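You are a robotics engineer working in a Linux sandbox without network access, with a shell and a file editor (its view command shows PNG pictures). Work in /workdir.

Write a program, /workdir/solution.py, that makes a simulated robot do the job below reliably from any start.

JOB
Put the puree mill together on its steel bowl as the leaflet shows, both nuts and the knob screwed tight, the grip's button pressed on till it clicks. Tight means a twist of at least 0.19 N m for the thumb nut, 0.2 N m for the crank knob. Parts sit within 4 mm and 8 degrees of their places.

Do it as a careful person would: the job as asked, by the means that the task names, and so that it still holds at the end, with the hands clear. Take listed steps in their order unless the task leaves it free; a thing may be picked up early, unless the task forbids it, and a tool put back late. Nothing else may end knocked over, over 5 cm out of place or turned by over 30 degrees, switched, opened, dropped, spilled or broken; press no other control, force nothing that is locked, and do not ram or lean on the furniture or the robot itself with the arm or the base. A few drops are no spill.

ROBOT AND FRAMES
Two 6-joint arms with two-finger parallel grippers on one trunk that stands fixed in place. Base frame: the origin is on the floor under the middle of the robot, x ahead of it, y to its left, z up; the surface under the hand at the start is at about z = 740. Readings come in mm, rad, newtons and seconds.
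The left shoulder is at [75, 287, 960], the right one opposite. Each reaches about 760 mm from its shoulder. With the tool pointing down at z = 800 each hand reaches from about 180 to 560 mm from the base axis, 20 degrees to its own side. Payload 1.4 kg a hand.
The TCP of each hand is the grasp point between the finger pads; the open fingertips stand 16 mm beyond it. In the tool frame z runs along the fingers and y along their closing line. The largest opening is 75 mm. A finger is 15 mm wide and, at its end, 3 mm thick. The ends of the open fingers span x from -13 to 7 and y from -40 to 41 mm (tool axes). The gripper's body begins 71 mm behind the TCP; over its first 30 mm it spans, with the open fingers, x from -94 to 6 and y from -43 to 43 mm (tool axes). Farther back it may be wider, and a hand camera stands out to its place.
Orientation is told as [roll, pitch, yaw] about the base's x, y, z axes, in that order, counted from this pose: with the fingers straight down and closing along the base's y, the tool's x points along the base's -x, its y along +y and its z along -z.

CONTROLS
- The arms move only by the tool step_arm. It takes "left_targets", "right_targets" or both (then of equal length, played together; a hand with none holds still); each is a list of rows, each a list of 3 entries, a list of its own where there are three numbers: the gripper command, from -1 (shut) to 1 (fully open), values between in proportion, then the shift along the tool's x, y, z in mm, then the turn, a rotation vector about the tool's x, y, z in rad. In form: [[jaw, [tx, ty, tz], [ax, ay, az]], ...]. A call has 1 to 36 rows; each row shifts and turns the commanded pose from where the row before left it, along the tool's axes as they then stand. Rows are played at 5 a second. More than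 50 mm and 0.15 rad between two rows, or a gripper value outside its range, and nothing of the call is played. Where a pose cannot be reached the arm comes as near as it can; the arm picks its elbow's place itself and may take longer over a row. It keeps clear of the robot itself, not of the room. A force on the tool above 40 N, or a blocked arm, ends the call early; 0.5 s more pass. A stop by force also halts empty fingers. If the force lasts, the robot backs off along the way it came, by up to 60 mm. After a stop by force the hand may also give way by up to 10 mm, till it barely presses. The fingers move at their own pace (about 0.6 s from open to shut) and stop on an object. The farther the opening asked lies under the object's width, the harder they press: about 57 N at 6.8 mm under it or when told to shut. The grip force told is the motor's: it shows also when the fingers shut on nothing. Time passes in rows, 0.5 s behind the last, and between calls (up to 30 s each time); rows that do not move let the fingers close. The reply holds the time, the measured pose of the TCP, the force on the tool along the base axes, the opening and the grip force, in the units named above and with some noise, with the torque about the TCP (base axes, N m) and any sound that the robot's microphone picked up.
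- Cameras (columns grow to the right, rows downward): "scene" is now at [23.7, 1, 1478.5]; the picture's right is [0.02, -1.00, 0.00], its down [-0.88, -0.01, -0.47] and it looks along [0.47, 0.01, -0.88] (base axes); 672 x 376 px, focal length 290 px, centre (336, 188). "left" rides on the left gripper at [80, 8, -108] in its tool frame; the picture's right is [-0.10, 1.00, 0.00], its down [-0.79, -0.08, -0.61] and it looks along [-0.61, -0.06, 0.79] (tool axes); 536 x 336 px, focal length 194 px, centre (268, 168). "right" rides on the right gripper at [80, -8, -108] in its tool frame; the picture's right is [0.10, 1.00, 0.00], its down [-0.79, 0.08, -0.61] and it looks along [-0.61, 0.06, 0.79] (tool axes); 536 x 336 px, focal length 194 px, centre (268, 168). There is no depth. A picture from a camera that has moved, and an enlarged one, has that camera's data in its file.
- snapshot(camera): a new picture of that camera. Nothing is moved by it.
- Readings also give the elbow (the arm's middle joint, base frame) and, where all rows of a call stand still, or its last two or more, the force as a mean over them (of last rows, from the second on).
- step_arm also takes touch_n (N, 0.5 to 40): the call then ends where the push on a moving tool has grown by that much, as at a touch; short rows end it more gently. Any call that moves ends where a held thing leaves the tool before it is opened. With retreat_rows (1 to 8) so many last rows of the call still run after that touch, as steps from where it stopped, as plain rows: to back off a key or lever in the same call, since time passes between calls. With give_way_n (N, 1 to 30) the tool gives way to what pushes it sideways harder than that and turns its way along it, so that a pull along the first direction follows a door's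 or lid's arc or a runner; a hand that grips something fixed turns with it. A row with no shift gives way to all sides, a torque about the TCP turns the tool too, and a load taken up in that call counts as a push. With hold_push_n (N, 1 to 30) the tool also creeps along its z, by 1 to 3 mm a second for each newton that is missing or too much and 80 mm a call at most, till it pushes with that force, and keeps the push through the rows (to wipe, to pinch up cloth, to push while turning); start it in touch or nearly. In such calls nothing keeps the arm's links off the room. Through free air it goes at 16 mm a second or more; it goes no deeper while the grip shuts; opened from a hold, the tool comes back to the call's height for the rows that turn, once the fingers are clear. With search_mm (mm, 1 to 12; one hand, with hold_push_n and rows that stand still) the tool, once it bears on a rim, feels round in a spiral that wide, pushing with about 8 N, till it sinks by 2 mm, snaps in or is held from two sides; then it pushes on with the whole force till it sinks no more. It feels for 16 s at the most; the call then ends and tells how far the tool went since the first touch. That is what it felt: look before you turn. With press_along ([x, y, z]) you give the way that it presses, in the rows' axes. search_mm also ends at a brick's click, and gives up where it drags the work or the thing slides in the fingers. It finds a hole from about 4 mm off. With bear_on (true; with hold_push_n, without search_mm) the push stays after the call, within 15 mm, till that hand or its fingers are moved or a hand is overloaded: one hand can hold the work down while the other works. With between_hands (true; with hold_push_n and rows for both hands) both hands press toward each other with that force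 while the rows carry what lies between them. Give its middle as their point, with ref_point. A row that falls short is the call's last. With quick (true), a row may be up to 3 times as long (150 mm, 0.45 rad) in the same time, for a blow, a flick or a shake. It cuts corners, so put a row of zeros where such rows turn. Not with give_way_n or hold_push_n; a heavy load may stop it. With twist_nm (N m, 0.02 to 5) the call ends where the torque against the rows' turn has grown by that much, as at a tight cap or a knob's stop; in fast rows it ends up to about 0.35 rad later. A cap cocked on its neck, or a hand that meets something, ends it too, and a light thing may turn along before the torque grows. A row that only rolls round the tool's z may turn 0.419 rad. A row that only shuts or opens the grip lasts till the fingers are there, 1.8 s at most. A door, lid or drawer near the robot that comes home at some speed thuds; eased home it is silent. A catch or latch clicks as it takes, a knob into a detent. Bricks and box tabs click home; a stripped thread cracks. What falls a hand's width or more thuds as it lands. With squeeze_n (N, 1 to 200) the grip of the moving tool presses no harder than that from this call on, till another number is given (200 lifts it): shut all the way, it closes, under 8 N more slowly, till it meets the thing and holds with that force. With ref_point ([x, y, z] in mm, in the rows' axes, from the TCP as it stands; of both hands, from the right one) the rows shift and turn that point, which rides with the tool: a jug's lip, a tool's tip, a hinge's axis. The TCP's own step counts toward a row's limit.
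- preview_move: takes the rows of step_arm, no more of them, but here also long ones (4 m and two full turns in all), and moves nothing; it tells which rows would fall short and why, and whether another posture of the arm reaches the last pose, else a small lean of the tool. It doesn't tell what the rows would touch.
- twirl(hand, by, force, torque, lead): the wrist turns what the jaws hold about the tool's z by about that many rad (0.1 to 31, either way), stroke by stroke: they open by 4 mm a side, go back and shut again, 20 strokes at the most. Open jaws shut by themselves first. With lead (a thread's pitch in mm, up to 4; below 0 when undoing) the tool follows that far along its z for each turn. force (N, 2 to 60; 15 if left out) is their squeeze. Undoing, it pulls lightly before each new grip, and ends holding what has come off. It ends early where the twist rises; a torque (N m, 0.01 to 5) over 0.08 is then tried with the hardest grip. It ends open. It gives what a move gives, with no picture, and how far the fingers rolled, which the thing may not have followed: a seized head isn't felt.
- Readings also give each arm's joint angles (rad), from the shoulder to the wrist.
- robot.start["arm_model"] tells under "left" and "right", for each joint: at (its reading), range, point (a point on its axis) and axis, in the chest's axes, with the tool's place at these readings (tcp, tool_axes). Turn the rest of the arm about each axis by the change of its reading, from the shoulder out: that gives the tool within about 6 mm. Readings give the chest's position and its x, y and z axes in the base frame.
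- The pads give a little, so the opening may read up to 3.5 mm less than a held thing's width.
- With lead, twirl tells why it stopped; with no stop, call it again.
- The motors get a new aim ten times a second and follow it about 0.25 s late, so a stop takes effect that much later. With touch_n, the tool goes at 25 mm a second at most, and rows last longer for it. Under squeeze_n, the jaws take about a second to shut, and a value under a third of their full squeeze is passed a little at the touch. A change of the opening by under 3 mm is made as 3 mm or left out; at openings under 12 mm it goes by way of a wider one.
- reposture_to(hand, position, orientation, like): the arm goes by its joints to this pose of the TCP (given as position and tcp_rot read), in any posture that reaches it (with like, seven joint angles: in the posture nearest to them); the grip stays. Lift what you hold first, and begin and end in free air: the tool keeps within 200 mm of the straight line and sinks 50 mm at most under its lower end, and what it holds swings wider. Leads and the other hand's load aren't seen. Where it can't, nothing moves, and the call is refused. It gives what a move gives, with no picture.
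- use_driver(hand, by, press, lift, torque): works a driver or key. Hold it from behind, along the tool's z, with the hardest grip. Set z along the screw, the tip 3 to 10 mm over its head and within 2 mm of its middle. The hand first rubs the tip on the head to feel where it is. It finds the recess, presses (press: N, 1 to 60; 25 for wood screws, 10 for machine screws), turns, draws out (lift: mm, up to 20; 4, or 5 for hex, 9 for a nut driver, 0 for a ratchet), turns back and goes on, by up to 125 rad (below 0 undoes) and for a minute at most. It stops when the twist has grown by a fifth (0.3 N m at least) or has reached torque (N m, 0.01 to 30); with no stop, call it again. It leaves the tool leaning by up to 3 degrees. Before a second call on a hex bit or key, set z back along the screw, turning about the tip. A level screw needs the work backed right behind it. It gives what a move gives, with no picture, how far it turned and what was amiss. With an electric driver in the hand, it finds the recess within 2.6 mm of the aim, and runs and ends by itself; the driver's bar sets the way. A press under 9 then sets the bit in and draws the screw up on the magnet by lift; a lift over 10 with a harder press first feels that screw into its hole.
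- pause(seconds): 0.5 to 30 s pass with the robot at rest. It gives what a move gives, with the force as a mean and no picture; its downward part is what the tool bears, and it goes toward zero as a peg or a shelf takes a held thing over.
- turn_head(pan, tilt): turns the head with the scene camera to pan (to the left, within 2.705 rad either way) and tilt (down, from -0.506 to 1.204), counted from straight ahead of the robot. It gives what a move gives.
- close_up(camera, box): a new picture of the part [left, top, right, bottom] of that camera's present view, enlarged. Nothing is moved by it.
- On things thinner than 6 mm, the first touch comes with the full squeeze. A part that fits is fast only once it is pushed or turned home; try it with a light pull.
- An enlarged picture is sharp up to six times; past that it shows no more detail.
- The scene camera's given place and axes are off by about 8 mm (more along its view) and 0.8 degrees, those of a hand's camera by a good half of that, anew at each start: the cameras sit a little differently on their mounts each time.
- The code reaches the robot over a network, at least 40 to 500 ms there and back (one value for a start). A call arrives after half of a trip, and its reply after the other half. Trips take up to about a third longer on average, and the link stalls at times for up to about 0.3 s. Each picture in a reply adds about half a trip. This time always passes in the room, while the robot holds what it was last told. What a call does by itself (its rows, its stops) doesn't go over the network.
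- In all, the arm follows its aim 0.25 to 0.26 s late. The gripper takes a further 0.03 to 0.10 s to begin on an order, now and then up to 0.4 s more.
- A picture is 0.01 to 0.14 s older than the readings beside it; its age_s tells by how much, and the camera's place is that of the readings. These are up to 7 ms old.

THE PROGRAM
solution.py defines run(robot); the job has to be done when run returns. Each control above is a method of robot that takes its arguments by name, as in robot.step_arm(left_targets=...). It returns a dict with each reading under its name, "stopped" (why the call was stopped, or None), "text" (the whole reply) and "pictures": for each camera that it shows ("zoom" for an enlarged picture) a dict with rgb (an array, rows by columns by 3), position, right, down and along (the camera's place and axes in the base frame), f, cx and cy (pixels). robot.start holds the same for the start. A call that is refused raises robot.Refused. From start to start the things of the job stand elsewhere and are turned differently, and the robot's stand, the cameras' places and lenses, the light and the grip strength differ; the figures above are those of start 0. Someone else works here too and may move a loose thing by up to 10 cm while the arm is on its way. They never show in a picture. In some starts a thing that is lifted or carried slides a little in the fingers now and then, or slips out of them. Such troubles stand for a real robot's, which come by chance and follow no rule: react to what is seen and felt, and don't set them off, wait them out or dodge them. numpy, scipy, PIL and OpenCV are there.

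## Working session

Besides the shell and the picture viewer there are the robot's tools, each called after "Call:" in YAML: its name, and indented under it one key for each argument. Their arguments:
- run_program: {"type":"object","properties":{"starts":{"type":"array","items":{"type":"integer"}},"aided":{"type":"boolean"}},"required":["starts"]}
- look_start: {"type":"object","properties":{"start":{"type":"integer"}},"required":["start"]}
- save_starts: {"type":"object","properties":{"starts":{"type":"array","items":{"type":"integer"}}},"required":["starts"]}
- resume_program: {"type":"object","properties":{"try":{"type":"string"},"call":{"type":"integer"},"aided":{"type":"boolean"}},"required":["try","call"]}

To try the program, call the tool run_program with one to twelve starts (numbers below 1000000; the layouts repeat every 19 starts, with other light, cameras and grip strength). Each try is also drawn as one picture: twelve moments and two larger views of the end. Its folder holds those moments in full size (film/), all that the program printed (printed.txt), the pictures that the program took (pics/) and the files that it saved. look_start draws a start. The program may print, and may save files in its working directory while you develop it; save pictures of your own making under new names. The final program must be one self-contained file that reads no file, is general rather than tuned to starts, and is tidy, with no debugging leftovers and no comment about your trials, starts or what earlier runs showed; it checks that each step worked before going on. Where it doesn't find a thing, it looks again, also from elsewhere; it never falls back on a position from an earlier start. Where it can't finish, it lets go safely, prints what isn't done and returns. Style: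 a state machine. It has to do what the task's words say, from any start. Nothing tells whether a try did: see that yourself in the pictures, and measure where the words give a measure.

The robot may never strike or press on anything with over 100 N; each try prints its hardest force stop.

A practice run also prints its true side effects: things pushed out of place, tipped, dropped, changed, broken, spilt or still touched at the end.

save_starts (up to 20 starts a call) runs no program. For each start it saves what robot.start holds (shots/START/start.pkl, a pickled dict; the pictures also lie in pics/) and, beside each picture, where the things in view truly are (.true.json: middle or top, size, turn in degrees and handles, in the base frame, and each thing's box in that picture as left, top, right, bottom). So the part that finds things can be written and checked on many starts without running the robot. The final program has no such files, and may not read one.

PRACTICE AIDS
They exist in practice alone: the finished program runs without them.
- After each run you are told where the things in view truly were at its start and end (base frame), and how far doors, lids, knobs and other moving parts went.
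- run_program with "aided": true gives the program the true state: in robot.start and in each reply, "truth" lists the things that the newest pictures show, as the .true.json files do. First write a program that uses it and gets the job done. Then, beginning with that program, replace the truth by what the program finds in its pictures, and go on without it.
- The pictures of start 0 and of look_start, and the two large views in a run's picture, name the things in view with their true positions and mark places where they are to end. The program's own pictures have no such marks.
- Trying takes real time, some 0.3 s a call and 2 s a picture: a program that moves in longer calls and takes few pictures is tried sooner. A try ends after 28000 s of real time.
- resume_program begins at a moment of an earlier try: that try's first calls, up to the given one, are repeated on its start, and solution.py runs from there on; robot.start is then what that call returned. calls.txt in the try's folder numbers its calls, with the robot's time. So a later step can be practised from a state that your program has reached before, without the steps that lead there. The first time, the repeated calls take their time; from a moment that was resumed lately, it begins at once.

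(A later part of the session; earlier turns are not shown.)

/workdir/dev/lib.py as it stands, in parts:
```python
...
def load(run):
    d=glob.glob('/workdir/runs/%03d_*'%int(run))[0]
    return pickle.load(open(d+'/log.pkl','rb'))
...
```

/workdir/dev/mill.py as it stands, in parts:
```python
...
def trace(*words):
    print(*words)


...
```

```bash
cd /workdir; cat src/10_geometry.py src/40_fit.py; cat dev/mock.py dev/ed.py dev/replay.py dev/tr.sh
```

```text
"""Assembles the puree mill on its bowl.

The scene camera maps the table's speckle; each picture of a hand camera is
matched to that map, which tells where the hand truly is.  Parts are located by
fitting the edges of their shapes to the pictures.  Lengths are in mm, angles
in rad, and poses are 4 x 4 matrices in the frame of the table map.
"""
import collections
import enum
import functools
import itertools

import cv2
import numpy as np
from scipy import ndimage
from scipy.optimize import least_squares
from scipy.spatial.distance import cdist
from scipy.spatial.transform import Rotation

TABLE_Z = 740.0
UP = np.array([0.0, 0.0, 1.0])
DEG = np.pi / 180
TOOL_DOWN = np.diag([-1.0, 1.0, -1.0])
FULL_OPENING = 75.0
SIDES = {"left": 1, "right": -1}


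class Setback(Exception):
    """A step did not work out; the state machine decides how to go on."""


# ---------------------------------------------------------------- geometry

def frame(rotation=np.eye(3), position=(0, 0, 0)):
    pose = np.eye(4)
    pose[:3, :3] = rotation
    pose[:3, 3] = position
    return pose


def turn(rotvec):
    return cv2.Rodrigues(np.asarray(rotvec, float))[0]


def rotvec_of(rotation):
    return Rotation.from_matrix(rotation).as_rotvec()


def inverse(pose):
    return frame(pose[:3, :3].T, -pose[:3, :3].T @ pose[:3, 3])


def apply(pose, points):
    return np.asarray(points, float) @ pose[:3, :3].T + pose[:3, 3]


def upright(x, y, z=TABLE_Z, yaw=0.0):
    return frame(turn(UP * yaw), (x, y, z))


def spun(yaw):
    return frame(turn(UP * yaw))


def on_table(pose):
    return pose[2, 3] < TABLE_Z + 40


def tool_pose(position, yaw=0.0, lean=0.0):
    """Fingers down, the camera looking toward yaw; lean swings the fingers that way."""
    return frame(turn(UP * yaw) @ turn([0, -lean, 0]) @ TOOL_DOWN, position)


def shifted(pose, shift):
    return frame(pose[:3, :3], pose[:3, 3] + shift)


def over(seat, height):
    return shifted(seat, height * seat[:3, 2])


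def backed(tool, distance):
    """The tool's pose drawn back along its fingers."""
    return over(tool, -distance)


def nudged(pose, change):
    """The pose shifted by change[:3] and turned about its own origin by change[3:]."""
    return frame(turn(change[3:]) @ pose[:3, :3], pose[:3, 3] + change[:3])


def change_between(start, end):
    return np.r_[end[:3, 3] - start[:3, 3], rotvec_of(end[:3, :3] @ start[:3, :3].T)]


def yaw_of(pose):
    return np.arctan2(pose[1, 0] - pose[0, 1], pose[0, 0] + pose[1, 1])


def tilt_of(pose):
    return np.arccos(np.clip(pose[2, 2], -1, 1))


def bearing(vector):
    return np.arctan2(vector[1], vector[0])


def heading(angle):
    return np.array([np.cos(angle), np.sin(angle), 0.0])


def wrapped(angle, period=2 * np.pi):
    return (angle + period / 2) % period - period / 2


def norm(vectors):
    return np.linalg.norm(vectors, axis=-1)


def unit(vectors):
    return vectors / np.maximum(norm(vectors), 1e-9)[..., None]


def blurred(image, sigma):
    return cv2.GaussianBlur(image, (0, 0), sigma)


def peak_offset(before, at, after):
    """Where a parabola through three samples peaks, counted from the middle one."""
    return 0.5 * (before - after) / np.minimum(before - 2 * at + after, -1e-9)


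# ---------------------------------------------------------------- fitting shapes to pictures

class EdgeTrack:
    """The edges of some bodies as one view shows them, and the picture's edges near them."""

    def __init__(self, view, bodies, others=()):
        eye = view.pose[:3, 3]
        points, tangents = [], []
        for shape, pose in bodies:
            local_points, local_tangents = shape.edges_from(apply(inverse(pose), eye))
            points.append(apply(pose, local_points))
            tangents.append(local_tangents @ pose[:3, :3].T)
        points, tangents = np.vstack(points), np.vstack(tangents)
        keep = view.shows(view.project(points), 3) & ((points - eye) @ view.pose[:3, 2] > 20)
        keep[keep] = in_sight(points[keep], eye, [*bodies, *others])
        self.view, self.points, self.tangents = view, points[keep], tangents[keep]
        self.scale = view.f / max(np.median((points - eye) @ view.pose[:3, 2]), 30)
        self.pixels = self.normals = self.offsets = self.strengths = None

    def place(self, motion):
        points = apply(motion, self.points)
        self.pixels = self.view.project(points)
        along = unit(self.view.project(points + 0.1 * self.tangents @ motion[:3, :3].T) - self.pixels)
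        self.normals = along[:, ::-1] * (1, -1)

    def shift_scores(self, motion, step, radius):
        """How much edge the points meet under each shift in the picture, by up to radius steps of so many pixels."""
        self.place(motion)
        maps, size = self.view.edge_maps(step, radius), 2 * radius + 1
        sectors = np.round(np.arctan2(self.normals[:, 1], self.normals[:, 0]) / (np.pi / 8)).astype(int) % 8
        cells = np.round((self.pixels + 0.5) / step - 0.5).astype(int)
        inside = np.flatnonzero(np.all((cells >= 0) & (cells + size <= maps[0].shape[::-1]), axis=1))
        stride = len(inside) // 250 + 1
        scores = np.zeros((size, size), np.float32)
        for sector, (col, row) in zip(sectors[inside[::stride]].tolist(), cells[inside[::stride]].tolist()):
            scores += maps[sector][row:row + size, col:col + size]
        return scores * stride

    def scan(self, motion, radius):
        """Notes the picture's edges that cross each point's normal within so many pixels."""
        self.place(motion)
        steps = np.arange(-np.ceil(radius) - 2, np.ceil(radius) + 2.1, 0.5)
        along = self.normals[:, ::-1] * (1, -1)
        lines = []
        for side in (-1.5, 0, 1.5):
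            spots = ((self.pixels + side * along)[:, None] + self.normals[:, None] * steps[:, None]).astype(np.float32)
            lines.append(cv2.remap(self.view.smooth, spots, None, cv2.INTER_CUBIC, borderMode=cv2.BORDER_REPLICATE))
        colours = np.mean(lines, axis=0)
        slope = norm(colours[:, 2:] - colours[:, :-2])
        crosswise = norm(lines[2] - lines[0])[:, 2:-2] / 3
        before, at, after = slope[:, :-2], slope[:, 1:-1], slope[:, 2:]
        peaks = (at >= before) & (at > after) & (at > 0.4 * ndimage.maximum_filter1d(at, 13, axis=1))
        self.offsets = steps[2:-2] + 0.5 * np.clip(peak_offset(before, at, after), -1, 1)
        self.strengths = peaks * edge_strength(np.maximum(at - 1.5 * crosswise, 0), colours[:, 2:-2].mean(axis=2))

    def travel(self, motion):
        return np.sum((self.view.project(apply(motion, self.points)) - self.pixels) * self.normals, axis=1)

    def pull(self, motion, tolerance):
        """For each point, the way to its likeliest edge in pixels and how much that counts."""
        gaps = self.offsets - self.travel(motion)[:, None]
        weights = self.strengths * np.exp(-0.5 * (gaps / tolerance) ** 2)
        best = (np.arange(len(gaps)), weights.argmax(axis=1))
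        return gaps[best], weights[best]


class Fit:
    """The pose at which a group of shapes best matches the edges in some views.

    shapes are (shape, pose within the group); spread gives the expected error of the guess along and about
    its own axes; others are bodies that may be in the way.
    """

    EDGE_NOISE = 1.5

    def __init__(self, shapes, guess, views, spread, others=()):
        self.shapes, self.guess, self.views, self.others = shapes, guess, views, others
        self.spread = np.maximum(spread, 1e-6)
        self.change = np.zeros(6)
        self.score, self.seen = 0.0, 0
        self.covariance = np.diag(self.spread ** 2)
        self.refine(self.search())

    @property
    def pose(self):
        return self.pose_at(self.change)

    def pose_at(self, change):
        return self.guess @ frame(turn(change[3:]), change[:3])

    def tracks(self):
        bodies = [(shape, self.pose @ place) for shape, place in self.shapes]
        tracks = [EdgeTrack(view, bodies, self.others) for view in self.views]
        return [track for track in tracks if len(track.points) >= 8], inverse(self.pose)

    def search(self):
        """Tries poses on a grid that spans twice the spread; returns the grid's pitch."""
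        size = max(norm(apply(place, shape.points)).max() for shape, place in self.shapes)
        pitch = float(np.clip(size / 50, 0.7, 2.0))
        steps = np.array([pitch] * 3 + [2 * pitch / size] * 3)
        marks = [step * np.arange(-count, count + 1) for step, count in zip(steps, np.round(2 * self.spread / steps))]
        shifts = np.array(list(itertools.product(*marks[:3])))
        best, best_change, tracks = 0.0, self.change, None
        for rotation in itertools.product(*marks[3:]):
            if tracks is None or norm(rotation - self.change[3:]) > 0.35:
                self.change = np.r_[0, 0, 0, rotation]
                tracks, back = self.tracks()
            motion = self.pose_at(np.r_[0, 0, 0, rotation]) @ back
            total = np.zeros(len(shifts))
            for track in tracks:
                step = max(1, round(pitch * track.scale))
                radius = int(norm(shifts[0]) * track.scale / step / 4 + 1) * 5
                middle = apply(motion, track.points.mean(axis=0))
                cells = (track.view.project(middle + shifts @ self.guess[:3, :3].T) - track.view.project(middle)) / step
                total += ndimage.map_coordinates(track.shift_scores(motion, step, radius), radius + cells.T[::-1], order=1)
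            total *= 1 - 0.02 * (norm(shifts / self.spread[:3]) ** 2 + norm(rotation / self.spread[3:]) ** 2)
            if total.max() > best:
                best, best_change = total.max(), np.r_[shifts[total.argmax()], rotation]
        self.change = best_change
        return pitch

    def refine(self, tolerance):
        for stage in ((1.0, 1.0, 0.7, 0.7, 0.5, 0.35), (0.25, 0.1, 0.0, 0.0)):
            tracks, back = self.tracks()
            if not tracks:
                return
            for track in tracks:
                track.scan(np.eye(4), 2.5 * (0.8 + stage[0] * tolerance * track.scale))
            for share in stage:
                weights = self.improve(tracks, back, share * tolerance)
        self.score, self.seen = weights.mean(), len(weights)

    def improve(self, tracks, back, tolerance):
        """One weighted least-squares step toward the edges."""
        information, gradient = np.eye(6), -self.change / self.spread
        motion, all_weights = self.pose @ back, []
        for track in tracks:
            gaps, weights = track.pull(motion, 0.8 + tolerance * track.scale)
            slopes = np.column_stack([track.travel(self.pose_at(self.change + step) @ back)
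                                      for step in np.diag(1e-3 * self.spread)])
            slopes = (slopes - track.travel(motion)[:, None]) / (1e-3 * self.EDGE_NOISE)
            information += slopes.T @ (slopes * weights[:, None])
            gradient += slopes.T @ (gaps * weights) / self.EDGE_NOISE
            all_weights.append(weights)
        self.change = self.change + np.linalg.solve(information, gradient) * self.spread
        self.covariance = np.linalg.inv(information) * np.outer(self.spread, self.spread)
        return np.concatenate(all_weights)


from lib import *
class MockRobot:
    class Refused(Exception): pass
    def __init__(s,start):
        s.start=start;s.r={k:v for k,v in start.items() if k not in('pictures','truth')};s.r.update(text='',stopped=None,heard='click');s.n=0;s.calls=0
        s.T={h:frame(Rotation.from_euler('xyz',start[h+'_tcp_rot']).as_matrix()@TOOL_DOWN,start[h+'_position']) for h in SIDES}
    def out(s):
        s.calls+=1
        for h,T in s.T.items(): s.r[h+'_position']=T[:3,3].copy();s.r[h+'_tcp_rot']=Rotation.from_matrix(T[:3,:3]@TOOL_DOWN).as_euler('xyz')
        return dict(s.r)
    def step_arm(s,**k):
        for h in SIDES:
            rows=k.get(h+'_targets',[])
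            assert len(rows)<=36
            for j,t,a in rows:
                assert norm(np.array(t))<=50*(3 if k.get('quick') else 1) and norm(np.array(a))<=.15*(3 if k.get('quick') else 1)
                s.T[h]=s.T[h]@frame(turn(a),t);s.r[h+'_gripper_width']=max(12,(j+1)*37.5);s.r['time']+=.2;s.r[h+'_wrist_torque']=[0,0,.6 if j==-1 else .1];WATCH(s,h)
        s.n+='twist_nm' in k;s.r['stopped']='twist' if 'twist_nm' in k and s.n%10==0 else None
        s.r['time']=round(s.r['time']+.7,1)
        return s.out()
    def __getattr__(s,n): return lambda **k:s.out()
CUR={}
def WATCH(s,h):
    A=CUR.get('A')
    if not A or not A.move or not os.environ.get('GAP'): return
    L,R=[a.balls(a.error.true_pose(s.T[a.side]),max(s.r[a.side+'_gripper_width'],a.brace or 28)) for a in A.bench.arms];g=gap_between(L,R);import inspect
    if g>=6: return
    k=A.move.part.name[:4]+'.'+h[0]+'.'+'/'.join([f.function for f in inspect.stack()[3:] if f.function not in('move','shake_to','run','<module>','set_jaws')][::-1][:2])
    if g<CUR['gaps'].get(k,8): CUR['gaps'][k]=round(float(g))
class FakeFit:
    def __init__(s,shapes,guess,views,spread,others=()): s.pose=s.guess=guess;s.change=np.zeros(6);s.score=.7;s.seen=300
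fake=types.SimpleNamespace(matched=([1],[1]),pose=I4)
mill.Fit=FakeFit;Arm.look=lambda *a:fake;mill.close_up=lambda *a,**k:fake;Arm.grips=lambda *a:True;mill.trace=lambda *a:0
Bench.picture_scene=Bench.survey=lambda s:None
_wd=mill.work_down
def wd(b,arm,seat): _wd(b,arm,seat);arm.move(seat@inverse(arm.hold));return True
mill.work_down=wd;mill.RAISED=0
def make(s):
    m=MockRobot(pickle.load(open('/workdir/shots/0/start.pkl','rb')));A=Assembly(m);b=A.bench
    poses,b.top,arms=pickle.load(open(f'/workdir/dev/lay{s}.pkl','rb'))
    for n,p in poses.items(): b.things[n].pose=p if p is not None else upright(412,-78)
    for a,x in zip(b.arms,arms): a.mount,a.error.samples,a.error.weights=x;a.move(tool_pose((260,400*SIDES[a.side],1000)))
    return A
out=[]
def say(t):
    if 'in place' not in t and 'tightened' not in t and 'click' not in t and 'assembled' not in t: out.append(t[:70])
mill.print=say;Assembly.MOST_SETBACKS=1
_nt=Plan.next_transfer
def nt(p):
    m,mount=_nt(p);k=m.arm.kinematics;lean=round(-k.to_polar(m.part.pose@m.grasp)[5]/DEG)
    if not mount or m.cost>LIM: out.append(f"{m.arm.side[0].upper()}:{m.part.name.replace('left ','l').replace('right ','r')}{'' if mount else '>'+'%d,%d'%tuple(m.goal[:2,3])}"+(f"(c{m.cost:.0f} l{lean} r{k.roll(m.part.pose@m.grasp):.1f},{k.roll(m.goal@m.grasp):.1f})" if m.cost>LIM else ''))
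    return m,mount
Plan.next_transfer=nt;LIM=float(os.environ.get('LIM',7))
if __name__=='__main__':
    for s in map(int,sys.argv[1:]):
        out.clear();CUR.clear();A=make(s);CUR.update(A=A,gaps={});t=time.time();A.run(State.CHOOSE)
        print(s,f'cpu{time.time()-t:.0f} t{A.robot.r["time"]:.0f}',A.plan and A.plan.station[:2,3],*out,CUR['gaps'] or '',flush=True)
def sub(p,*pairs):
    import glob
    p=glob.glob('/workdir/src/%s*'%p)[0];s=open(p).read()
    for a,b in pairs:
        assert s.count(a)==1,(p,a,s.count(a))
        s=s.replace(a,b)
    open(p,'w').write(s)
def between(p,a,b,new):
    import glob
    p=glob.glob('/workdir/src/%s*'%p)[0];s=open(p).read()
    assert s.count(a)==1,(a,s.count(a));i=s.index(a);j=s.index(b,i+1) if b else len(s)
    open(p,'w').write(s[:i]+new+s[j:])
from harness import *
class Replay:
    class Refused(Exception): pass
    def __init__(s,run,n):
        s.d=d='/workdir/runs/'+run.replace('/','_start');s.L={x[0]:x for x in pickle.load(open(d+'/log.pkl','rb'))};s.n=n
        calls=[int(l.split()[0]) for l in open(d+'/calls.txt') if 'snapshot' in l or 'close_up' in l]
        s.pics=dict(zip(calls[::-1],sorted(glob.glob(d+'/pics/*.png'),key=lambda f:-int(os.path.basename(f).split('_')[0]))));s.truth={}
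        for i in range(min(s.L),n+1): Rec.note(s,s.L[i][3])
    def picture(s,n):
        j=json.load(open(s.pics[n][:-4]+'.json'));j['rgb']=cv2.imread(s.pics[n])[...,::-1].copy();return j
    def __getattr__(s,name):
        def f(**k):
            s.n+=1;_,nm,kk,r=s.L[s.n];assert nm==name,(s.n,nm,name);r=dict(r);Rec.note(s,r)
            if s.n in s.pics: r['pictures']={('zoom' if name=='close_up' else k['camera']):s.picture(s.n)}
            return r
        return f
def at(run,n):
    R=Replay(run,n);st,A=undump(glob.glob(R.d+f'/ck/s{n:04d}_*.pkl')[0],R);return st,A
def states(run,pat):
    import re
    return [int(l.split()[0]) for l in open('/workdir/runs/'+run.replace('/','_start')+'/trace.txt') if re.search(pat,l)]
mill.trace=lambda *a:None
# tr.sh 033/22 from to
awk -v a=$2 -v b=$3 '$1>=a && $1<=b' /workdir/runs/$(echo $1 | sed 's,/,_start,')/trace.txt | grep -v "likely\|find \|fingers${4:+\\|$4}" | sed -E 's/ +/ /g; s/\[ /[/g' | cut -c1-200
```

```bash
cd /workdir; for r in 102 110 112 113; do echo == $r; cat runs/051_start$r/printed.txt | head -40; done; ls runs/051_start113 runs/050_start113; cat dev/kicks.py dev/tl.py
```

```text
== 102
[66 t156] Setback: the left nut is not seen where it was.
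[139 t359] Setback: the right arm stopped: stopped in row 8 (right hand): the held thing left the tool; the commanded pose is now the measured one.
[195 t495] Setback: the hopper is not on the mill.
[260 t648] Setback: the hopper is nowhere to be seen.
[281 t694] Setback: the hopper is nowhere to be seen.
[302 t739] Setback: the hopper is nowhere to be seen.
[323 t785] Setback: the hopper is nowhere to be seen.
[344 t827] Setback: the hopper is nowhere to be seen.
[365 t872] Setback: the hopper is nowhere to be seen.
[386 t918] Setback: the hopper is nowhere to be seen.
end call 386 t918 mounted 1 cpu 244
== 110
[30 t48] Setback: the collar is not seen where it was.
[468 t958] Setback: the hopper is not seen where it was.
[629 t1220] The left nut is tightened with 0.37 N m.
[661 t1270] Setback: the hopper is not seen where it was.
[698 t1356] Setback: the right arm stopped: stopped in row 5 (right hand): the held thing left the tool; the commanded pose is now the measured one.
[796 t1538] The right nut is tightened with 0.35 N m.
[1147 t1973] The knob is tightened with 0.41 N m.
[1156 t1979] Setback: the right arm finds no free way.
[1192 t2056] Setback: the crank is not seen where it was.
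[1229 t2133] Setback: the right hand has no hold on the mill.
[1256 t2183] Setback: the right hand has no hold on the mill.
[1283 t2234] Setback: the right hand has no hold on the mill.
[1312 t2290] Setback: the right hand has no hold on the mill.
end call 1312 t2290 mounted 11 cpu 249
== 112
[376 t844] Setback: the left arm stopped: stopped in row 5 (left hand): the held thing left the tool; the commanded pose is now the measured one.
[408 t911] Setback: the hopper is not seen where it was.
[450 t1005] Setback: the hopper is not seen where it was.
[491 t1099] Setback: the hopper is not seen where it was.
[531 t1189] Setback: the hopper is not seen where it was.
[565 t1272] Setback: the left arm stopped: stopped in row 4 (left hand): the held thing left the tool; the commanded pose is now the measured one.
[608 t1369] Setback: the left arm stopped: stopped in row 6 (left hand): the held thing left the tool; the commanded pose is now the measured one.
[641 t1436] Setback: the hopper is not seen where it was.
[681 t1526] Setback: the hopper is not seen where it was.
[722 t1618] Setback: the hopper is not seen where it was.
end call 722 t1618 mounted 7 cpu 206
== 113
[439 t879] The left nut is tightened with 0.40 N m.
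[465 t927] Setback: the right arm stopped: stopped in row 5 (right hand): the held thing left the tool; the commanded pose is now the measured one.
[642 t1184] The right nut is tightened with 0.36 N m.
[872 t1524] The knob is tightened with 0.34 N m.
[923 t1612] Setback: the button is not seen where it was.
[967 t1701] The button clicked.
[987 t1730] The mill is assembled.
end call 987 t1730 mounted 13 cpu 200
runs/050_start113:
calls.txt
ck
film.png
printed.txt
solution.py
trace.txt

runs/051_start113:
calls.txt
ck
film
film.png
log.pkl
pics
printed.txt
solution.py
trace.txt
"""kicks.py run/start... : jumps of the bowl and hopper once the bowl is placed"""
import pickle,sys,glob,numpy as np
for a in sys.argv[1:]:
  for d in sorted(glob.glob('/workdir/runs/'+a.replace('/','_start')+'*')):
    L=pickle.load(open(d+'/log.pkl','rb'));st={};since={}
    for l in open(d+'/trace.txt'):
        w=l.split()
        if len(w)>3 and w[2]=='==': st[int(w[0])]=' '.join(w[3:4]+w[5:7]).split(' [')[0]
        if 'is in place' in l: since['mill '+w[4]]=int(w[0])
    last={};out=[]
    for n,name,k,r in L:
        o=[]
        for t in r.get('truth') or []:
            if t['name'] in('mill bowl','mill hopper'):
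                v=np.array([*t['centre'],t['yaw'],t['tilt']]);c=v-last.get(t['name'],v);last[t['name']]=v
                if np.abs(c).max()>1 and n>since.get(t['name'],9999): o.append(t['name'][5]+str(c.astype(int).tolist()).replace(' ',''))
        if o: out.append(f"{n} {st[max(x for x in st if x<n)]} "+' '.join(o))
    print(d[14:],'; '.join(out))
"""tl.py 051/110 a b [names]: truth per call"""
import pickle,sys,glob,numpy as np
np.set_printoptions(precision=1,suppress=True,linewidth=200)
L=pickle.load(open('/workdir/runs/'+sys.argv[1].replace('/','_start')+'/log.pkl','rb'));names=sys.argv[4:] or ['hopper','bowl']
for n,name,k,r in L:
    if int(sys.argv[2])<=n<=int(sys.argv[3]) and name=='step_arm':
        h='left' if 'left_targets' in k else 'right';rows=k[h+'_targets']
        print(n,r['time'],h[0],len(rows),np.array(r[h+'_position']),'F',np.array(r[h+'_ft_force']),r[h+'_gripper_width'],r.get('heard') or '',(r['stopped'] or '')[:20],*[f"{t['name'].split()[-1]}{[int(v) for v in t['centre']]} y{t['yaw']:.0f} t{t['tilt']}" for t in r.get('truth') or [] if any(x in t['name'] for x in names)])
```

```bash
cd /workdir; grep -h -B1 "left the tool" runs/0[345]*/trace.txt | cut -c1-110 | tail -5; for f in runs/0[345]*/trace.txt; do awk -v f=$f '/ == /{s=$4" "$5" "$6" "$7} /left the tool/{print f, $1, $2, s}' $f; done; echo; grep -l "nut is tightened" runs/0[345]*/trace.txt | wc -l; python3 dev/tl.py 051/112 370 378 nut; python3 dev/tl.py 051/112 560 567 nut;  python3 dev/tl.py 051/112 604 610 nut
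```

```text
608 1369 HEARD thud
608 1369 ## Setback: the left arm stopped: stopped in row 6 (left hand): the held thing left the tool; the com
--
464 925 grips right True 26 24.9 54.3
465 927 ## Setback: the right arm stopped: stopped in row 5 (right hand): the held thing left the tool; the co
runs/048_start104/trace.txt 144 343 FETCH right bowl 1.0
runs/048_start104/trace.txt 266 659 ALIGN right disc 
runs/049_start107/trace.txt 136 296 FETCH left bowl 0.7
runs/050_start113/trace.txt 201 395 ALIGN right paddle 
runs/051_start102/trace.txt 139 359 FETCH right bowl 1.0
runs/051_start110/trace.txt 698 1356 ALIGN right right nut
runs/051_start112/trace.txt 376 844 FETCH left left nut
runs/051_start112/trace.txt 565 1272 ALIGN left left nut
runs/051_start112/trace.txt 608 1369 ALIGN left left nut
runs/051_start113/trace.txt 465 927 FETCH right right nut

16
372 835.1 l 18 [313.5 422.  781.5] F [-0.1 -0.5 -0.2] 41.8   nut[429, -343, 747] y81 t0 nut[313, 428, 747] y-158 t0
373 839.7 l 19 [315.6 422.8 761.1] F [-0.2 -0.6  0.7] 41.8   nut[429, -343, 747] y81 t0 nut[313, 428, 747] y-158 t0
375 841.9 l 1 [315.2 423.5 760.9] F [0.4 0.8 0.3] 24.5   nut[429, -343, 747] y81 t0 nut[313, 428, 747] y-158 t0
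376 844.4 l 5 [315.2 423.3 782.9] F [ 1.2 -0.6  0. ] 0.0  stopped in row 5 (le nut[429, -343, 747] y81 t0 nut[306, 428, 747] y31 t0
377 845.5 r 1 [290.1 -90.6 864.1] F [ 2.7  1.1 -0.6] 50.4   nut[429, -343, 747] y81 t0 nut[306, 428, 747] y31 t0
378 847.5 r 6 [ 271.5 -142.   906.7] F [-1.   1.4 -1.6] 50.4   nut[429, -343, 747] y81 t0 nut[306, 428, 747] y31 t0
561 1266.4 l 20 [435.6 303.1 760. ] F [0.5 0.2 0.1] 42.1   nut[429, -343, 747] y81 t0 nut[438, 302, 747] y47 t0
563 1268.1 l 1 [435.8 302.4 760.3] F [ 2.3 -1.   0.6] 24.5   nut[429, -343, 747] y81 t0 nut[438, 302, 747] y47 t0
564 1269.9 l 5 [433.9 303.  780.1] F [-0.5  0.  -0.3] 24.5   nut[429, -343, 747] y81 t0 nut[436, 302, 767] y47 t0
565 1272.1 l 28 [432.9 289.5 913. ] F [-0.4 -0.2 -1.3] 0.0  stopped in row 4 (le nut[429, -343, 747] y81 t0 nut[628, 408, 750] y99 t35
566 1273.2 r 1 [ 277.4 -106.8  865.3] F [-0.5  0.2 -0.3] 50.4   nut[429, -343, 747] y81 t0 nut[627, 397, 747] y109 t0
567 1275.2 r 6 [ 254.2 -157.4  906.9] F [-1.7  3.1 -2.9] 50.4   nut[429, -343, 747] y81 t0 nut[627, 397, 747] y109 t0
604 1363.3 l 20 [441.2 298.9 761. ] F [-0.4 -0.4  0.3] 42.5   nut[429, -343, 747] y81 t0 nut[440, 300, 747] y110 t0
606 1365.1 l 1 [441.1 298.4 760.4] F [-0.5  0.7  0.2] 24.8   nut[429, -343, 747] y81 t0 nut[440, 301, 747] y110 t0
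607 1366.9 l 5 [438.2 298.5 780.9] F [ 1.6  0.9 -1.4] 24.8   nut[429, -343, 747] y81 t0 nut[438, 300, 767] y110 t0
608 1369.1 l 28 [432.7 247.3 915.5] F [1.1 0.  0.7] 0.0 thud stopped in row 6 (le nut[429, -343, 747] y81 t0 nut[383, 346, 751] y176 t36
609 1370.2 r 1 [ 273.5 -110.7  861.7] F [ 1.  -0.1  0.2] 50.4   nut[429, -343, 747] y81 t0 nut[389, 346, 747] y178 t0
610 1372.2 r 6 [ 250.9 -160.3  904.1] F [-0.4  2.6 -2. ] 50.4   nut[429, -343, 747] y81 t0 nut[389, 346, 747] y178 t0
```

```bash
cd /workdir; diff dev/src_050/35_parts.py src/35_parts.py; diff dev/src_050/50_arm.py src/50_arm.py; grep -n -A12 "^def close_on" dev/src_050/80_skills.py; grep -n -A16 "def fetch" dev/src_050/90_machine.py; for f in runs/05[01]*/trace.txt; do echo $f $(awk '/ == /{s=$4" "$6" "$7} /grips/ && s ~ /FETCH.*nut/ && $6==26 {printf "%s/%s ", $7,$8} /hold .*nut/{printf "h%s ", $0}' $f | sed -E 's/h[0-9]+ [0-9]+ hold (left|right) nut True \[[^]]*\]//g; s/ +/ /g; s/\] \[[^T]*T[^t]*tilt[0-9]+/];/g'); done | cut -c6-260
```

```text
146c146
<         self.braced = self.catch > 0 or name in ("paddle", "spring", "collar", "bar")
---
>         self.braced = self.host not in (None, "bowl")
154c154
<     """One arm with its gripper and camera, moved by true poses."""
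---
>     """One arm with its gripper and camera, moved by true poses.
156,158c156,161
<     def __init__(self, robot, side):
<         self.robot, self.side = robot, side
<         self.reply = robot.start
---
>     reply holds the robot's last readings, for both arms.  held is the part in the fingers and hold its pose in the
>     tool's frame; brace is the width of the grip by which the hand steadies the mill, if it does.
>     """
> 
>     def __init__(self, robot, side, reply):
>         self.robot, self.side, self.reply = robot, side, reply
239c242,244
<             self.reply = self.robot.step_arm(**{f"{self.side}_targets": rows[:36]}, **options)
---
>             reply = self.robot.step_arm(**{f"{self.side}_targets": rows[:36]}, **options)
>             self.reply.clear()
>             self.reply.update(reply)
280,284c285,290
<         view = View(self.robot.snapshot(camera=self.side)["pictures"][self.side], self.pose @ self.mount)
<         view.matched = (self.error.samples and table.locate(view, 14)) or table.locate(view, 60)
<         if view.matched:
<             self.error.learn(self.read, view.pose @ inverse(self.mount))
<         return view
---
>         if (key := f"{self.side}_view") not in self.reply:
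>             view = self.reply[key] = View(self.robot.snapshot(camera=self.side)["pictures"][self.side], self.pose @ self.mount)
>             view.matched = (self.error.samples and table.locate(view, 14)) or table.locate(view, 60)
>             if view.matched:
>                 self.error.learn(self.read, view.pose @ inverse(self.mount))
>         return self.reply[key]
25:def close_on(arm, part, grasp):
26-    arm.set_jaws(0)
27-    if not arm.grips(part.width):
28-        arm.set_jaws(part.span)
29-        arm.move(part.approach(part.pose @ grasp), pace=12)
30-        raise Setback(f"the fingers missed the {part.name}")
31-    arm.held, arm.hold = part, inverse(grasp)
32-
33-
34-def lift(arm, rise):
35-    pose, arm.load = arm.pose, arm.held.weight
36-    arm.move(pose, shifted(pose, rise * UP), pace=8)
37-
72:    def fetch(self):
73-        _, arm, part, grasp, self.seat = self.move
74-        self.inserts = 0
75-        self.reach()
76-        offset = part.pose[:3, 3] - self.seat[:3, 3]
77-        caught = part.catch and norm(offset[:2]) < 4 and abs(offset[2]) < part.catch + 2
78-        if caught:
79-            take_brace(self.bench, self.bench.other(arm), *self.plan.brace(part, arm))
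80-        close_on(arm, part, grasp)
81-        if caught:
82-            return State.SCREW if part.threaded else State.PRESS
83-        lift(arm, max(part.hover - offset[2], 10) if part.perched else LIFT)
84-        if part.host is not None:
85-            return State.ALIGN
86-        set_down(self.bench, arm, self.seat)
87-        return State.CHECK
88-
050_start102/trace.txt 24.6/59.1 [ 0.54 1.26 -0.7 0.15 0.07 0. ]; 24.4/59.0 [ 0.17 0.29 0.91 -0.12 -0.02 -0. ];
050_start105/trace.txt 24.4/59.3 [ 0.14 0.07 0.48 -0.09 -0.7 -0.01]; 24.6/58.9 [-0.04 0.29 0.25 -0.14 -0.01 0. ];
050_start109/trace.txt 24.1/58.9 [ 0.37 0.76 -0.01 0.08 -0.03 -0. ]; 24.1/59.3 [-0.26 -0.69 -0.39 -0.26 -0.46 0.01];
050_start110/trace.txt
050_start111/trace.txt 24.1/52.1 [-0.04 0.05 1.78 0.2 -0.01 0.02]; 24.8/52.1 [ 0.38 -0.56 -1.26 -0.11 -0.14 0.01];
050_start112/trace.txt 24.5/57.1 [-0.33 -0.75 -0.33 -6.18 2.37 0.04]; 24.8/57.0 [-0.28 -0.72 -0.15 -0.09 0.06 0. ];
050_start113/trace.txt 24.4/54.3 [-0.38 0.89 -2.41 0.21 -0.39 -0. ]; 24.6/54.2 [ 0.39 -0.8 0.05 -0.06 -0.08 0. ];
050_start114/trace.txt 24.1/56.7 [ 0.43 0.94 -0.78 0.24 -0.18 -0. ]; 24.8/57.1 [-0.41 -1.22 -0.64 -0.08 -0.15 0.01];
051_start102/trace.txt
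051_start110/trace.txt 24.4/53.8 [-0.3 -0.45 0.4 0.1 -0.41 0.02]; 24.4/54.3 [ 0.06 0.17 -0.96 0.58 0.02 -0. ]; 24.8/54.5 [ 0.74 -0.9 -0.26 -0.22 -0.07 0. ]; 24.4/54.1 24.6/53.8 [-0.12 0.22 -0.1 1. 0.66 0.01];
051_start112/trace.txt 24.5/57.4 24.8/57.0 [-0.01 -0.35 -0.25 0.05 -0.13 -0. ]; 24.5/57.0 [ 0.11 0.06 0.23 0.55 -0.14 -0. ]; 24.5/57.1 [ 0.21 0.25 -0.25 0.01 -0.13 0.01]; 24.1/57.1 [-0.28 -0.87 -1.27 -0.22 -0.06 0.01]; 24.5/57.4 24.8/57.3 24.1/56.8 [-0.24
051_start113/trace.txt 24.4/54.5 [-0.05 -0.27 -0.31 -0.08 0.01 0. ]; 24.9/54.3 24.6/53.9 [ 0.1 0.04 0.3 -0.09 -0.19 -0.01];
```

```bash
cd /workdir; python3 dev/tl.py 051/102 136 140 bowl; python3 dev/tl.py 051/110 695 699 nut; python3 dev/tl.py 051/113 463 466 nut; python3 - <<'E'
import pickle,numpy as np
np.set_printoptions(precision=2,suppress=True,linewidth=200)
for s in (110,112,113):
    L=pickle.load(open(f'/workdir/runs/051_start{s}/log.pkl','rb'));D={x[0]:x for x in L}
    st=''
    for l in open(f'/workdir/runs/051_start{s}/trace.txt'):
        w=l.split()
        if len(w)>3 and w[2]=='==': st=l
        if len(w)>3 and w[2]=='settle': se=' '.join(w[3:])[:40]
        if len(w)>5 and w[2]=='grips' and 'FETCH' in st and 'nut' in st and w[5]=='26':
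            n=int(w[0]);h=w[3];r=D[n][3]
            print(s,n,h,np.array(r[h+'_position']),np.array(r[h+'_tcp_rot']),r[h+'_gripper_width'],se,[ (D[k][3]['time'],(D[k][3].get('stopped') or '')[:16]) for k in (n,n+1,n+2)])
L=pickle.load(open(f'/workdir/runs/051_start112/log.pkl','rb'));print([x for x in L if x[0]==565][0][3]['text'][:900])
E
grep -h -A3 -B3 "^ *20[01] " runs/050_start113/calls.txt | cut -c1-100
```

```text
137 353.7 r 1 [471.2 -70.  799.7] F [1.5 1.5 0.6] 5.2   bowl[484, -14, 778] y168 t1
138 355.9 r 7 [469.8 -71.3 816.3] F [11.6  6.4 -6.1] 5.2   bowl[482, -16, 791] y168 t1
139 358.6 r 27 [392.8 -31.2 882.1] F [-0.9 -0.5 -0.6] 0.0  stopped in row 8 (ri bowl[432, -39, 778] y-169 t1
140 364.9 l 27 [112.  533.2 998.7] F [-0.6 -4.9 -4.5] 75.1   bowl[432, -40, 777] y-169 t0
696 1352.0 r 1 [ 432.  -269.4  760.5] F [0.6 0.3 0.4] 24.4   nut[312, 2, 884] y-99 t2 nut[432, -271, 747] y148 t0
697 1353.6 r 5 [ 429.9 -269.4  781. ] F [ 5.5  0.6 -3.6] 24.4   nut[312, 2, 884] y-99 t2 nut[430, -271, 767] y148 t0
698 1355.6 r 25 [ 426.9 -259.3  914.4] F [0.4 0.6 0.4] 0.0  stopped in row 5 (ri nut[312, 2, 884] y-99 t2 nut[433, -270, 747] y143 t0
699 1356.6 l 1 [303.1   6.5 877.4] F [-0.7  1.  -0.2] 49.6   nut[311, 4, 879] y-99 t0 nut[433, -270, 747] y143 t0
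464 925.0 r 1 [ 363.5 -315.8  759.1] F [ 1.1 -1.  -0.1] 24.9   nut[363, -316, 747] y-60 t0 nut[312, 51, 883] y61 t1
465 927.1 r 5 [ 361.4 -316.5  780.9] F [-0.4  0.3  0.9] 0.0  stopped in row 5 (ri nut[366, -321, 747] y-87 t0 nut[311, 52, 881] y61 t1
466 928.1 l 1 [307.7  53.9 869.4] F [ 1.1 -0.7 -1.1] 49.6   nut[366, -321, 747] y-87 t0 nut[311, 52, 879] y61 t0
110 460 left [445.9  66.6 760.7] [-0.02 -0.06 -0.57] 24.4 [ 0.36 -0.58 -0.41 0. -0. 0. ] [(948.0, ''), (949.6, ''), (956.3, '')]
110 501 left [455.  262.9 759.5] [-0.03 -0.05  0.21] 24.4 [-0.08 -1.31 -0.22 -0. 0. -0. ] [(1030.2, ''), (1031.8, ''), (1039.7, '')]
110 653 right [ 370.  -268.2  759.8] [ 0.03 -0.02 -0.01] 24.8 [ 0.79 -0.45 0.73 -0. -0. -0. ] [(1260.7, ''), (1262.3, ''), (1268.4, '')]
110 696 right [ 432.  -269.4  760.5] [ 0.01 -0.04  0.67] 24.4 [ 0.98 -0.78 1.6 -0. -0.01 -0. ] [(1352.0, ''), (1353.6, ''), (1355.6, 'stopped in row 5')]
110 724 right [ 432.6 -269.   760.7] [ 0.03  0.   -0.53] 24.6 [-0.05 0.81 0.57 0. 0.01 -0. ] [(1414.0, ''), (1415.6, ''), (1422.0, '')]
112 375 left [315.2 423.5 760.9] [0.04 0.06 0.57] 24.5 [ 1.65 -0.15 0.86 -0. -0. -0. ] [(841.9, ''), (844.4, 'stopped in row 5'), (845.5, '')]
112 400 left [305.5 422.5 760.7] [0.   0.07 0.05] 24.8 [ 0.35 -0.38 0.28 0. -0. -0. ] [(899.7, ''), (901.4, ''), (908.5, '')]
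112 442 left [437.6 302.7 760.2] [-0.02  0.06 -0.63] 24.5 [ 0.95 1.11 -0.05 0. 0. 0. ] [(994.8, ''), (996.5, ''), (1003.0, '')]
112 483 left [440.1 300.  759.1] [0.06 0.03 0.94] 24.5 [ 0.47 -0.8 0.19 -0. -0. -0. ] [(1086.8, ''), (1088.5, ''), (1096.3, '')]
112 523 left [437.9 299.6 761.8] [-0.01  0.06 -0.36] 24.1 [ 1.01 -0.17 1.54 -0. -0. 0. ] [(1178.4, ''), (1180.1, ''), (1186.3, '')]
112 563 left [435.8 302.4 760.3] [-0.05  0.04 -1.16] 24.5 [ 0.15 0.4 0.67 -0. 0. 0. ] [(1268.1, ''), (1269.9, ''), (1272.1, 'stopped in row 4')]
112 606 left [441.1 298.4 760.4] [0.03 0.05 0.31] 24.8 [ 0.97 0.66 1.16 -0. -0. 0. ] [(1365.1, ''), (1366.9, ''), (1369.1, 'stopped in row 6')]
112 632 left [389.6 344.3 758.1] [0.07 0.01 1.31] 24.1 [-0.01 0.78 0.22 0. 0. 0. ] [(1423.5, ''), (1425.2, ''), (1433.3, '')]
112 673 left [438.7 299.8 760.1] [ 0.01  0.06 -0.1 ] 24.5 [-0.06 0.67 -0.06 -0. 0. 0. ] [(1516.1, ''), (1517.8, ''), (1524.2, '')]
112 714 left [438.1 302.5 761. ] [-0.04  0.04 -1.  ] 24.5 [ 1.06 0.92 1.52 0. -0. -0. ] [(1607.8, ''), (1609.5, ''), (1616.1, '')]
113 360 left [551.8 314.2 761.1] [ 0.01 -0.07  0.77] 24.4 [-0.31 -0.2 -0.86 0. 0. -0. ] [(737.7, ''), (739.3, ''), (747.2, '')]
113 464 right [ 363.5 -315.8  759.1] [-0.02  0.02  0.04] 24.9 [ 0.65 -0.57 0.33 0. 0. 0. ] [(925.0, ''), (927.1, 'stopped in row 5'), (928.1, '')]
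113 491 right [ 364.8 -321.3  758.5] [-0.03  0.01 -0.48] 24.6 [ 0.06 1.13 0.19 0. -0. 0. ] [(983.2, ''), (984.8, ''), (992.0, '')]
time: 1272.1
left_position: [432.9, 289.5, 913.0]
left_tcp_rot: [-0.056, 0.044, -1.126]
left_ft_force: [-0.4, -0.2, -1.3]
left_wrist_torque: [-0.02, 0.03, 0.0]
left_gripper_width: 0.0
left_gripper_force: 39.5
left_joint angles: [0.129, 0.567, 0.0, 1.37, 1.276, 1.578, -0.995]
left_elbow: [221.0, 279.1, 1183.1]
right_position: [277.5, -107.1, 865.4]
right_tcp_rot: [0.071, -0.874, 1.115]
right_ft_force: [-0.3, 0.2, -0.2]
right_wrist_torque: [0.02, -0.12, 0.07]
right_gripper_width: 29.5
right_gripper_force: 56.9
right_joint angles: [0.492, -0.218, 0.0, 2.704, -0.08, 1.042, -0.449]
right_elbow: [26.9, -317.9, 1217.9]
left joints allow a turn about the tool's z of: [1.047, -3.142]
chest position: [-0.1, -0.0, 960.0]
chest axes: [[1.0, 0.0, 0.0], [0.0, 1.0, 0.0], [0.0, 0.0, 1.0]]
head pan, tilt: [-0.002, 1.052]
stopped in row 4 (left hand): the held thing left the tool; the commanded pose is no
197 389.5 s step_arm
198 389.5 s snapshot
199 390.8 s step_arm
200 392.3 s step_arm
201 394.8 s step_arm
202 398.1 s step_arm
203 404.5 s step_arm
204 404.6 s snapshot
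```

```bash
cd /workdir; for f in runs/049*/trace.txt runs/05[01]*/trace.txt; do awk -v f=$f '/ == /{s=$4" "$6} /measure paddle/ && s=="ALIGN knob"{print substr(f,6,12), $0}' $f; done | sed -E 's/ +/ /g; s/\[ /[/g' | cut -c1-190; grep -n "== .* knob" runs/051_start110/trace.txt | cut -c1-60; sh dev/tr.sh 051/110 815 905 "look\|grips\|settle" | cut -c1-170
```

```text
049_start106 738 1422 measure paddle True [(0.44, 250), (0.44, 231)] [-1.77 -1.62 -0.26 0. -0. 2.15] [316.85 4.55 806.47] -19.6 T[317.0, 4.0] z[806.0, 902.0] yaw-21.0 tilt0
049_start107 815 1573 measure paddle True [(0.55, 338)] [0.46 -1.84 -0.37 -0. 0. -0.53] [316.16 -21.85 806.68] -162.3 T[320.0, -21.0] z[806.0, 902.0] yaw-164.0 tilt0
049_start108 669 1418 measure paddle True [(0.18, 331), (0.31, 276)] [-3.39 3.64 -0.59 -0. 0. -8.41] [321.42 -50.7 806.32] 149.1 T[324.0, -54.0] z[806.0, 902.0] yaw-174.0 tilt0
050_start102 664 1402 measure paddle True [(0.46, 311), (0.46, 311)] [0.09 0.34 0.19 -0. -0. 1.73] [330.65 22.07 806.54] -20.2 T[330.0, 22.0] z[806.0, 902.0] yaw-22.0 tilt0
050_start105 689 1292 measure paddle True [(0.54, 295)] [-0.08 0.17 -0.04 -0. 0. -0.19] [308.48 0.17 806.5 ] -155.6 T[307.0, -1.0] z[806.0, 902.0] yaw-157.0 tilt0
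050_start109 696 1566 measure paddle True [(0.47, 285), (0.4, 307)] [-0.49 -0.15 0.07 0. 0. 0.66] [332.58 15.42 806.58] -21.3 T[333.0, 17.0] z[806.0, 902.0] yaw-23.0 tilt0
050_start111 766 1587 measure paddle True [(0.5, 258), (0.5, 258)] [-0.72 -0.56 0.53 -0. 0. 0.63] [333.94 0.13 806.35] -152.0 T[331.0, 1.0] z[806.0, 902.0] yaw-153.0 tilt0
050_start113 870 1647 measure paddle True [(0.4, 355), (0.31, 312)] [-0.87 -1.17 -0.16 -0. -0. 0.1 ] [341.48 -44.33 806.73] -159.1 T[338.0, -44.0] z[806.0, 902.0] yaw-161.0 tilt0
050_start114 644 1222 measure paddle True [(0.46, 296), (0.46, 296)] [-0.26 0.89 -0.01 0. 0. 1.6 ] [303.08 23.15 806.63] -20.2 T[309.0, 24.0] z[806.0, 902.0] yaw-22.0 tilt0
051_start110 869 1668 measure paddle True [(0.44, 102), (0.59, 120)] [1.18 0.8 0.01 -0.83 1.75 -57.21] [320.79 -78.89 808.89] 134.7 T[325.0, -80.0] z[806.0, 907.0] yaw-168.0 tilt2
051_start113 713 1316 measure paddle True [(0.08, 230), (0.24, 75)] [-0.33 1.17 0.02 0.01 -0.01 0.47] [336.17 -24.74 807.93] -157.3 T[333.0, -27.0] z[806.0, 905.0] yaw-159.0 tilt1
813:842 1614 == BRACE right knob
820:852 1638 == FETCH right knob 3.6 [319.98  -0.1  760.    
826:861 1657 == ALIGN right knob
838:869 1668 == INSERT right knob
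846:875 1687 == SCREW right knob
1043:1150 1976 == CHECK right knob
816 1570 measure crank True [(0.69, 372)] [0.1 0.05 0. 0. 0. 0.09] [353.84 210.98 740. ] 152.0 T[339.0, 223.0] z[740.0, 794.0] yaw152.0 tilt0
822 1583 == ALIGN left crank
825 1590 measure hopper True [(0.76, 715)] [-0.2 -2.96 0.83 0.4 -0.33 -0.18] [323.81 -82.11 803.58] 103.6 T[328.0, -80.0] z[799.0, 890.0] yaw103.0 tilt2
825 1590 raised 5.5 [1.68 4.03 3.12]
827 1590 hold crank True [(0.53, 193)] [-0.76 0.02 0.22 0.04 -0.19 -0.99] [324.37 -76.78 920.84] 102.2 T[324.0, -51.0] z[918.0, 975.0] yaw102.0 tilt2
827 1590 measure paddle True [(0.68, 189)] [-0.65 -2.15 0.05 0.01 -0.02 -0.88] [322.83 -82.74 809.74] -167.7 T[327.0, -81.0] z[807.0, 907.0] yaw-168.0 tilt2
827 1590 == INSERT left crank
832 1604 down 14.7 14.5
833 1607 down 2.5 1.4
834 1610 down -3 -0.9
834 1610 == RELEASE left crank
837 1614 == CHECK left crank
839 1614 measure hopper True [(0.76, 762)] [-0.08 -0.3 -0.33 -0.34 -0.07 -0.02] [323.73 -82.41 803.25] 103.6 T[328.0, -80.0] z[798.0, 890.0] yaw103.0 tilt2
839 1614 raised 5.5 [0.95 3.69 2.8 ]
842 1614 measure crank True [(0.65, 374)] [0.39 -0.15 0.41 -3.34 -0.71 -0.06] [322.06 -80.85 881.28] 102.2 T[321.0, -54.0] z[875.0, 936.0] yaw102.0 tilt6
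842 1614 check crank [0.39 -0.15 0.41] 3.4 -0.1
842 1614 ## The crank is in place.
842 1614 == CHOOSE
842 1614 == BRACE right knob
852 1638 == FETCH right knob 3.6 [319.98 -0.1 760. -0.06 -0. 0. 0. ] [341.73 0.7 912.85 -1.53 -0.01 -0.03 0. ]
857 1648 measure knob True [(0.74, 228)] [0.01 -0.05 0. -0. -0. 0. ] [378.34 -332.49 740. ] -9.0 T[381.0, -331.0] z[740.0, 754.0] yaw72.0 tilt0
861 1657 == ALIGN right knob
865 1665 measure hopper True [(0.84, 360)] [-2.73 4.19 -1.4 -1.16 -0.21 -0.18] [321. -78.21 801.35] 103.4 T[325.0, -78.0] z[799.0, 888.0] yaw104.0 tilt1
865 1665 raised 2.2 [0.44 1.54 1.15]
868 1668 measure hopper True [(0.76, 447)] [-0.57 -0.5 1.4 1.03 0.49 -0.09] [320.43 -78.71 802.74] 103.3 T[325.0, -79.0] z[798.0, 891.0] yaw104.0 tilt2
868 1668 raised 4.9 [0.56 3.22 2.27]
869 1668 hold knob True [(0.79, 187)] [-1.14 -0.24 0.33 -0.07 0.41 0.02] [322.49 -87.09 919.06] 12.3 T[327.0, -86.0] z[918.0, 933.0] yaw93.0 tilt2
869 1668 measure paddle True [(0.44, 102), (0.59, 120)] [1.18 0.8 0.01 -0.83 1.75 -57.21] [320.79 -78.89 808.89] 134.7 T[325.0, -80.0] z[806.0, 907.0] yaw-168.0 tilt2
869 1668 == INSERT right knob
874 1684 down 5.3 7.0
875 1687 down 3.0 6.6
875 1687 == SCREW right knob
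877 1689 stroke 0 False -1.84 0.12 28.6 32.9 None
882 1692 measure hopper True [(0.81, 376)] [0.05 0.13 -0.16 0.11 -0.22 0.63] [320.48 -78.58 802.58] 103.9 T[325.0, -79.0] z[798.0, 891.0] yaw104.0 tilt2
882 1692 raised 4.8 [0.33 2.78 2.38]
882 1692 measure knob True [(0.84, 228)] [0.81 -0.63 -0.31 0. 0. 0. ] [321.07 -82.55 898.36] 135.4 T[326.0, -81.0] z[897.0, 913.0] yaw15.0 tilt2
882 1692 nut [-0.67 -1.09 6.18] [0.54 0.66 1.06]
884 1695 stroke 1 False -1.84 0.06 28.8 32.5 None
888 1700 stroke 2 False -1.84 0.08 28.8 32.6 None
892 1704 stroke 3 False -1.84 0.11 28.8 32.6 None
896 1706 measure hopper True [(0.8, 386)] [-0.2 -0.05 0.06 -0.01 0.02 -0.04] [320.28 -78.62 802.64] 103.9 T[325.0, -79.0] z[798.0, 891.0] yaw104.0 tilt2
896 1706 raised 4.9 [0.4 2.86 2.41]
896 1706 measure knob True [(0.82, 227)] [-0.22 0.34 -0.08 0. 0. 0. ] [320.68 -82.24 897.96] 135.3 T[325.0, -81.0] z[897.0, 912.0] yaw-120.0 tilt2
896 1706 nut [-0.89 -0.75 5.72] [1.8 -0.81 1.4 ]
898 1710 stroke 4 False -1.84 0.04 28.8 32.1 None
902 1715 stroke 5 False -1.84 0.09 28.8 32.5 None
```

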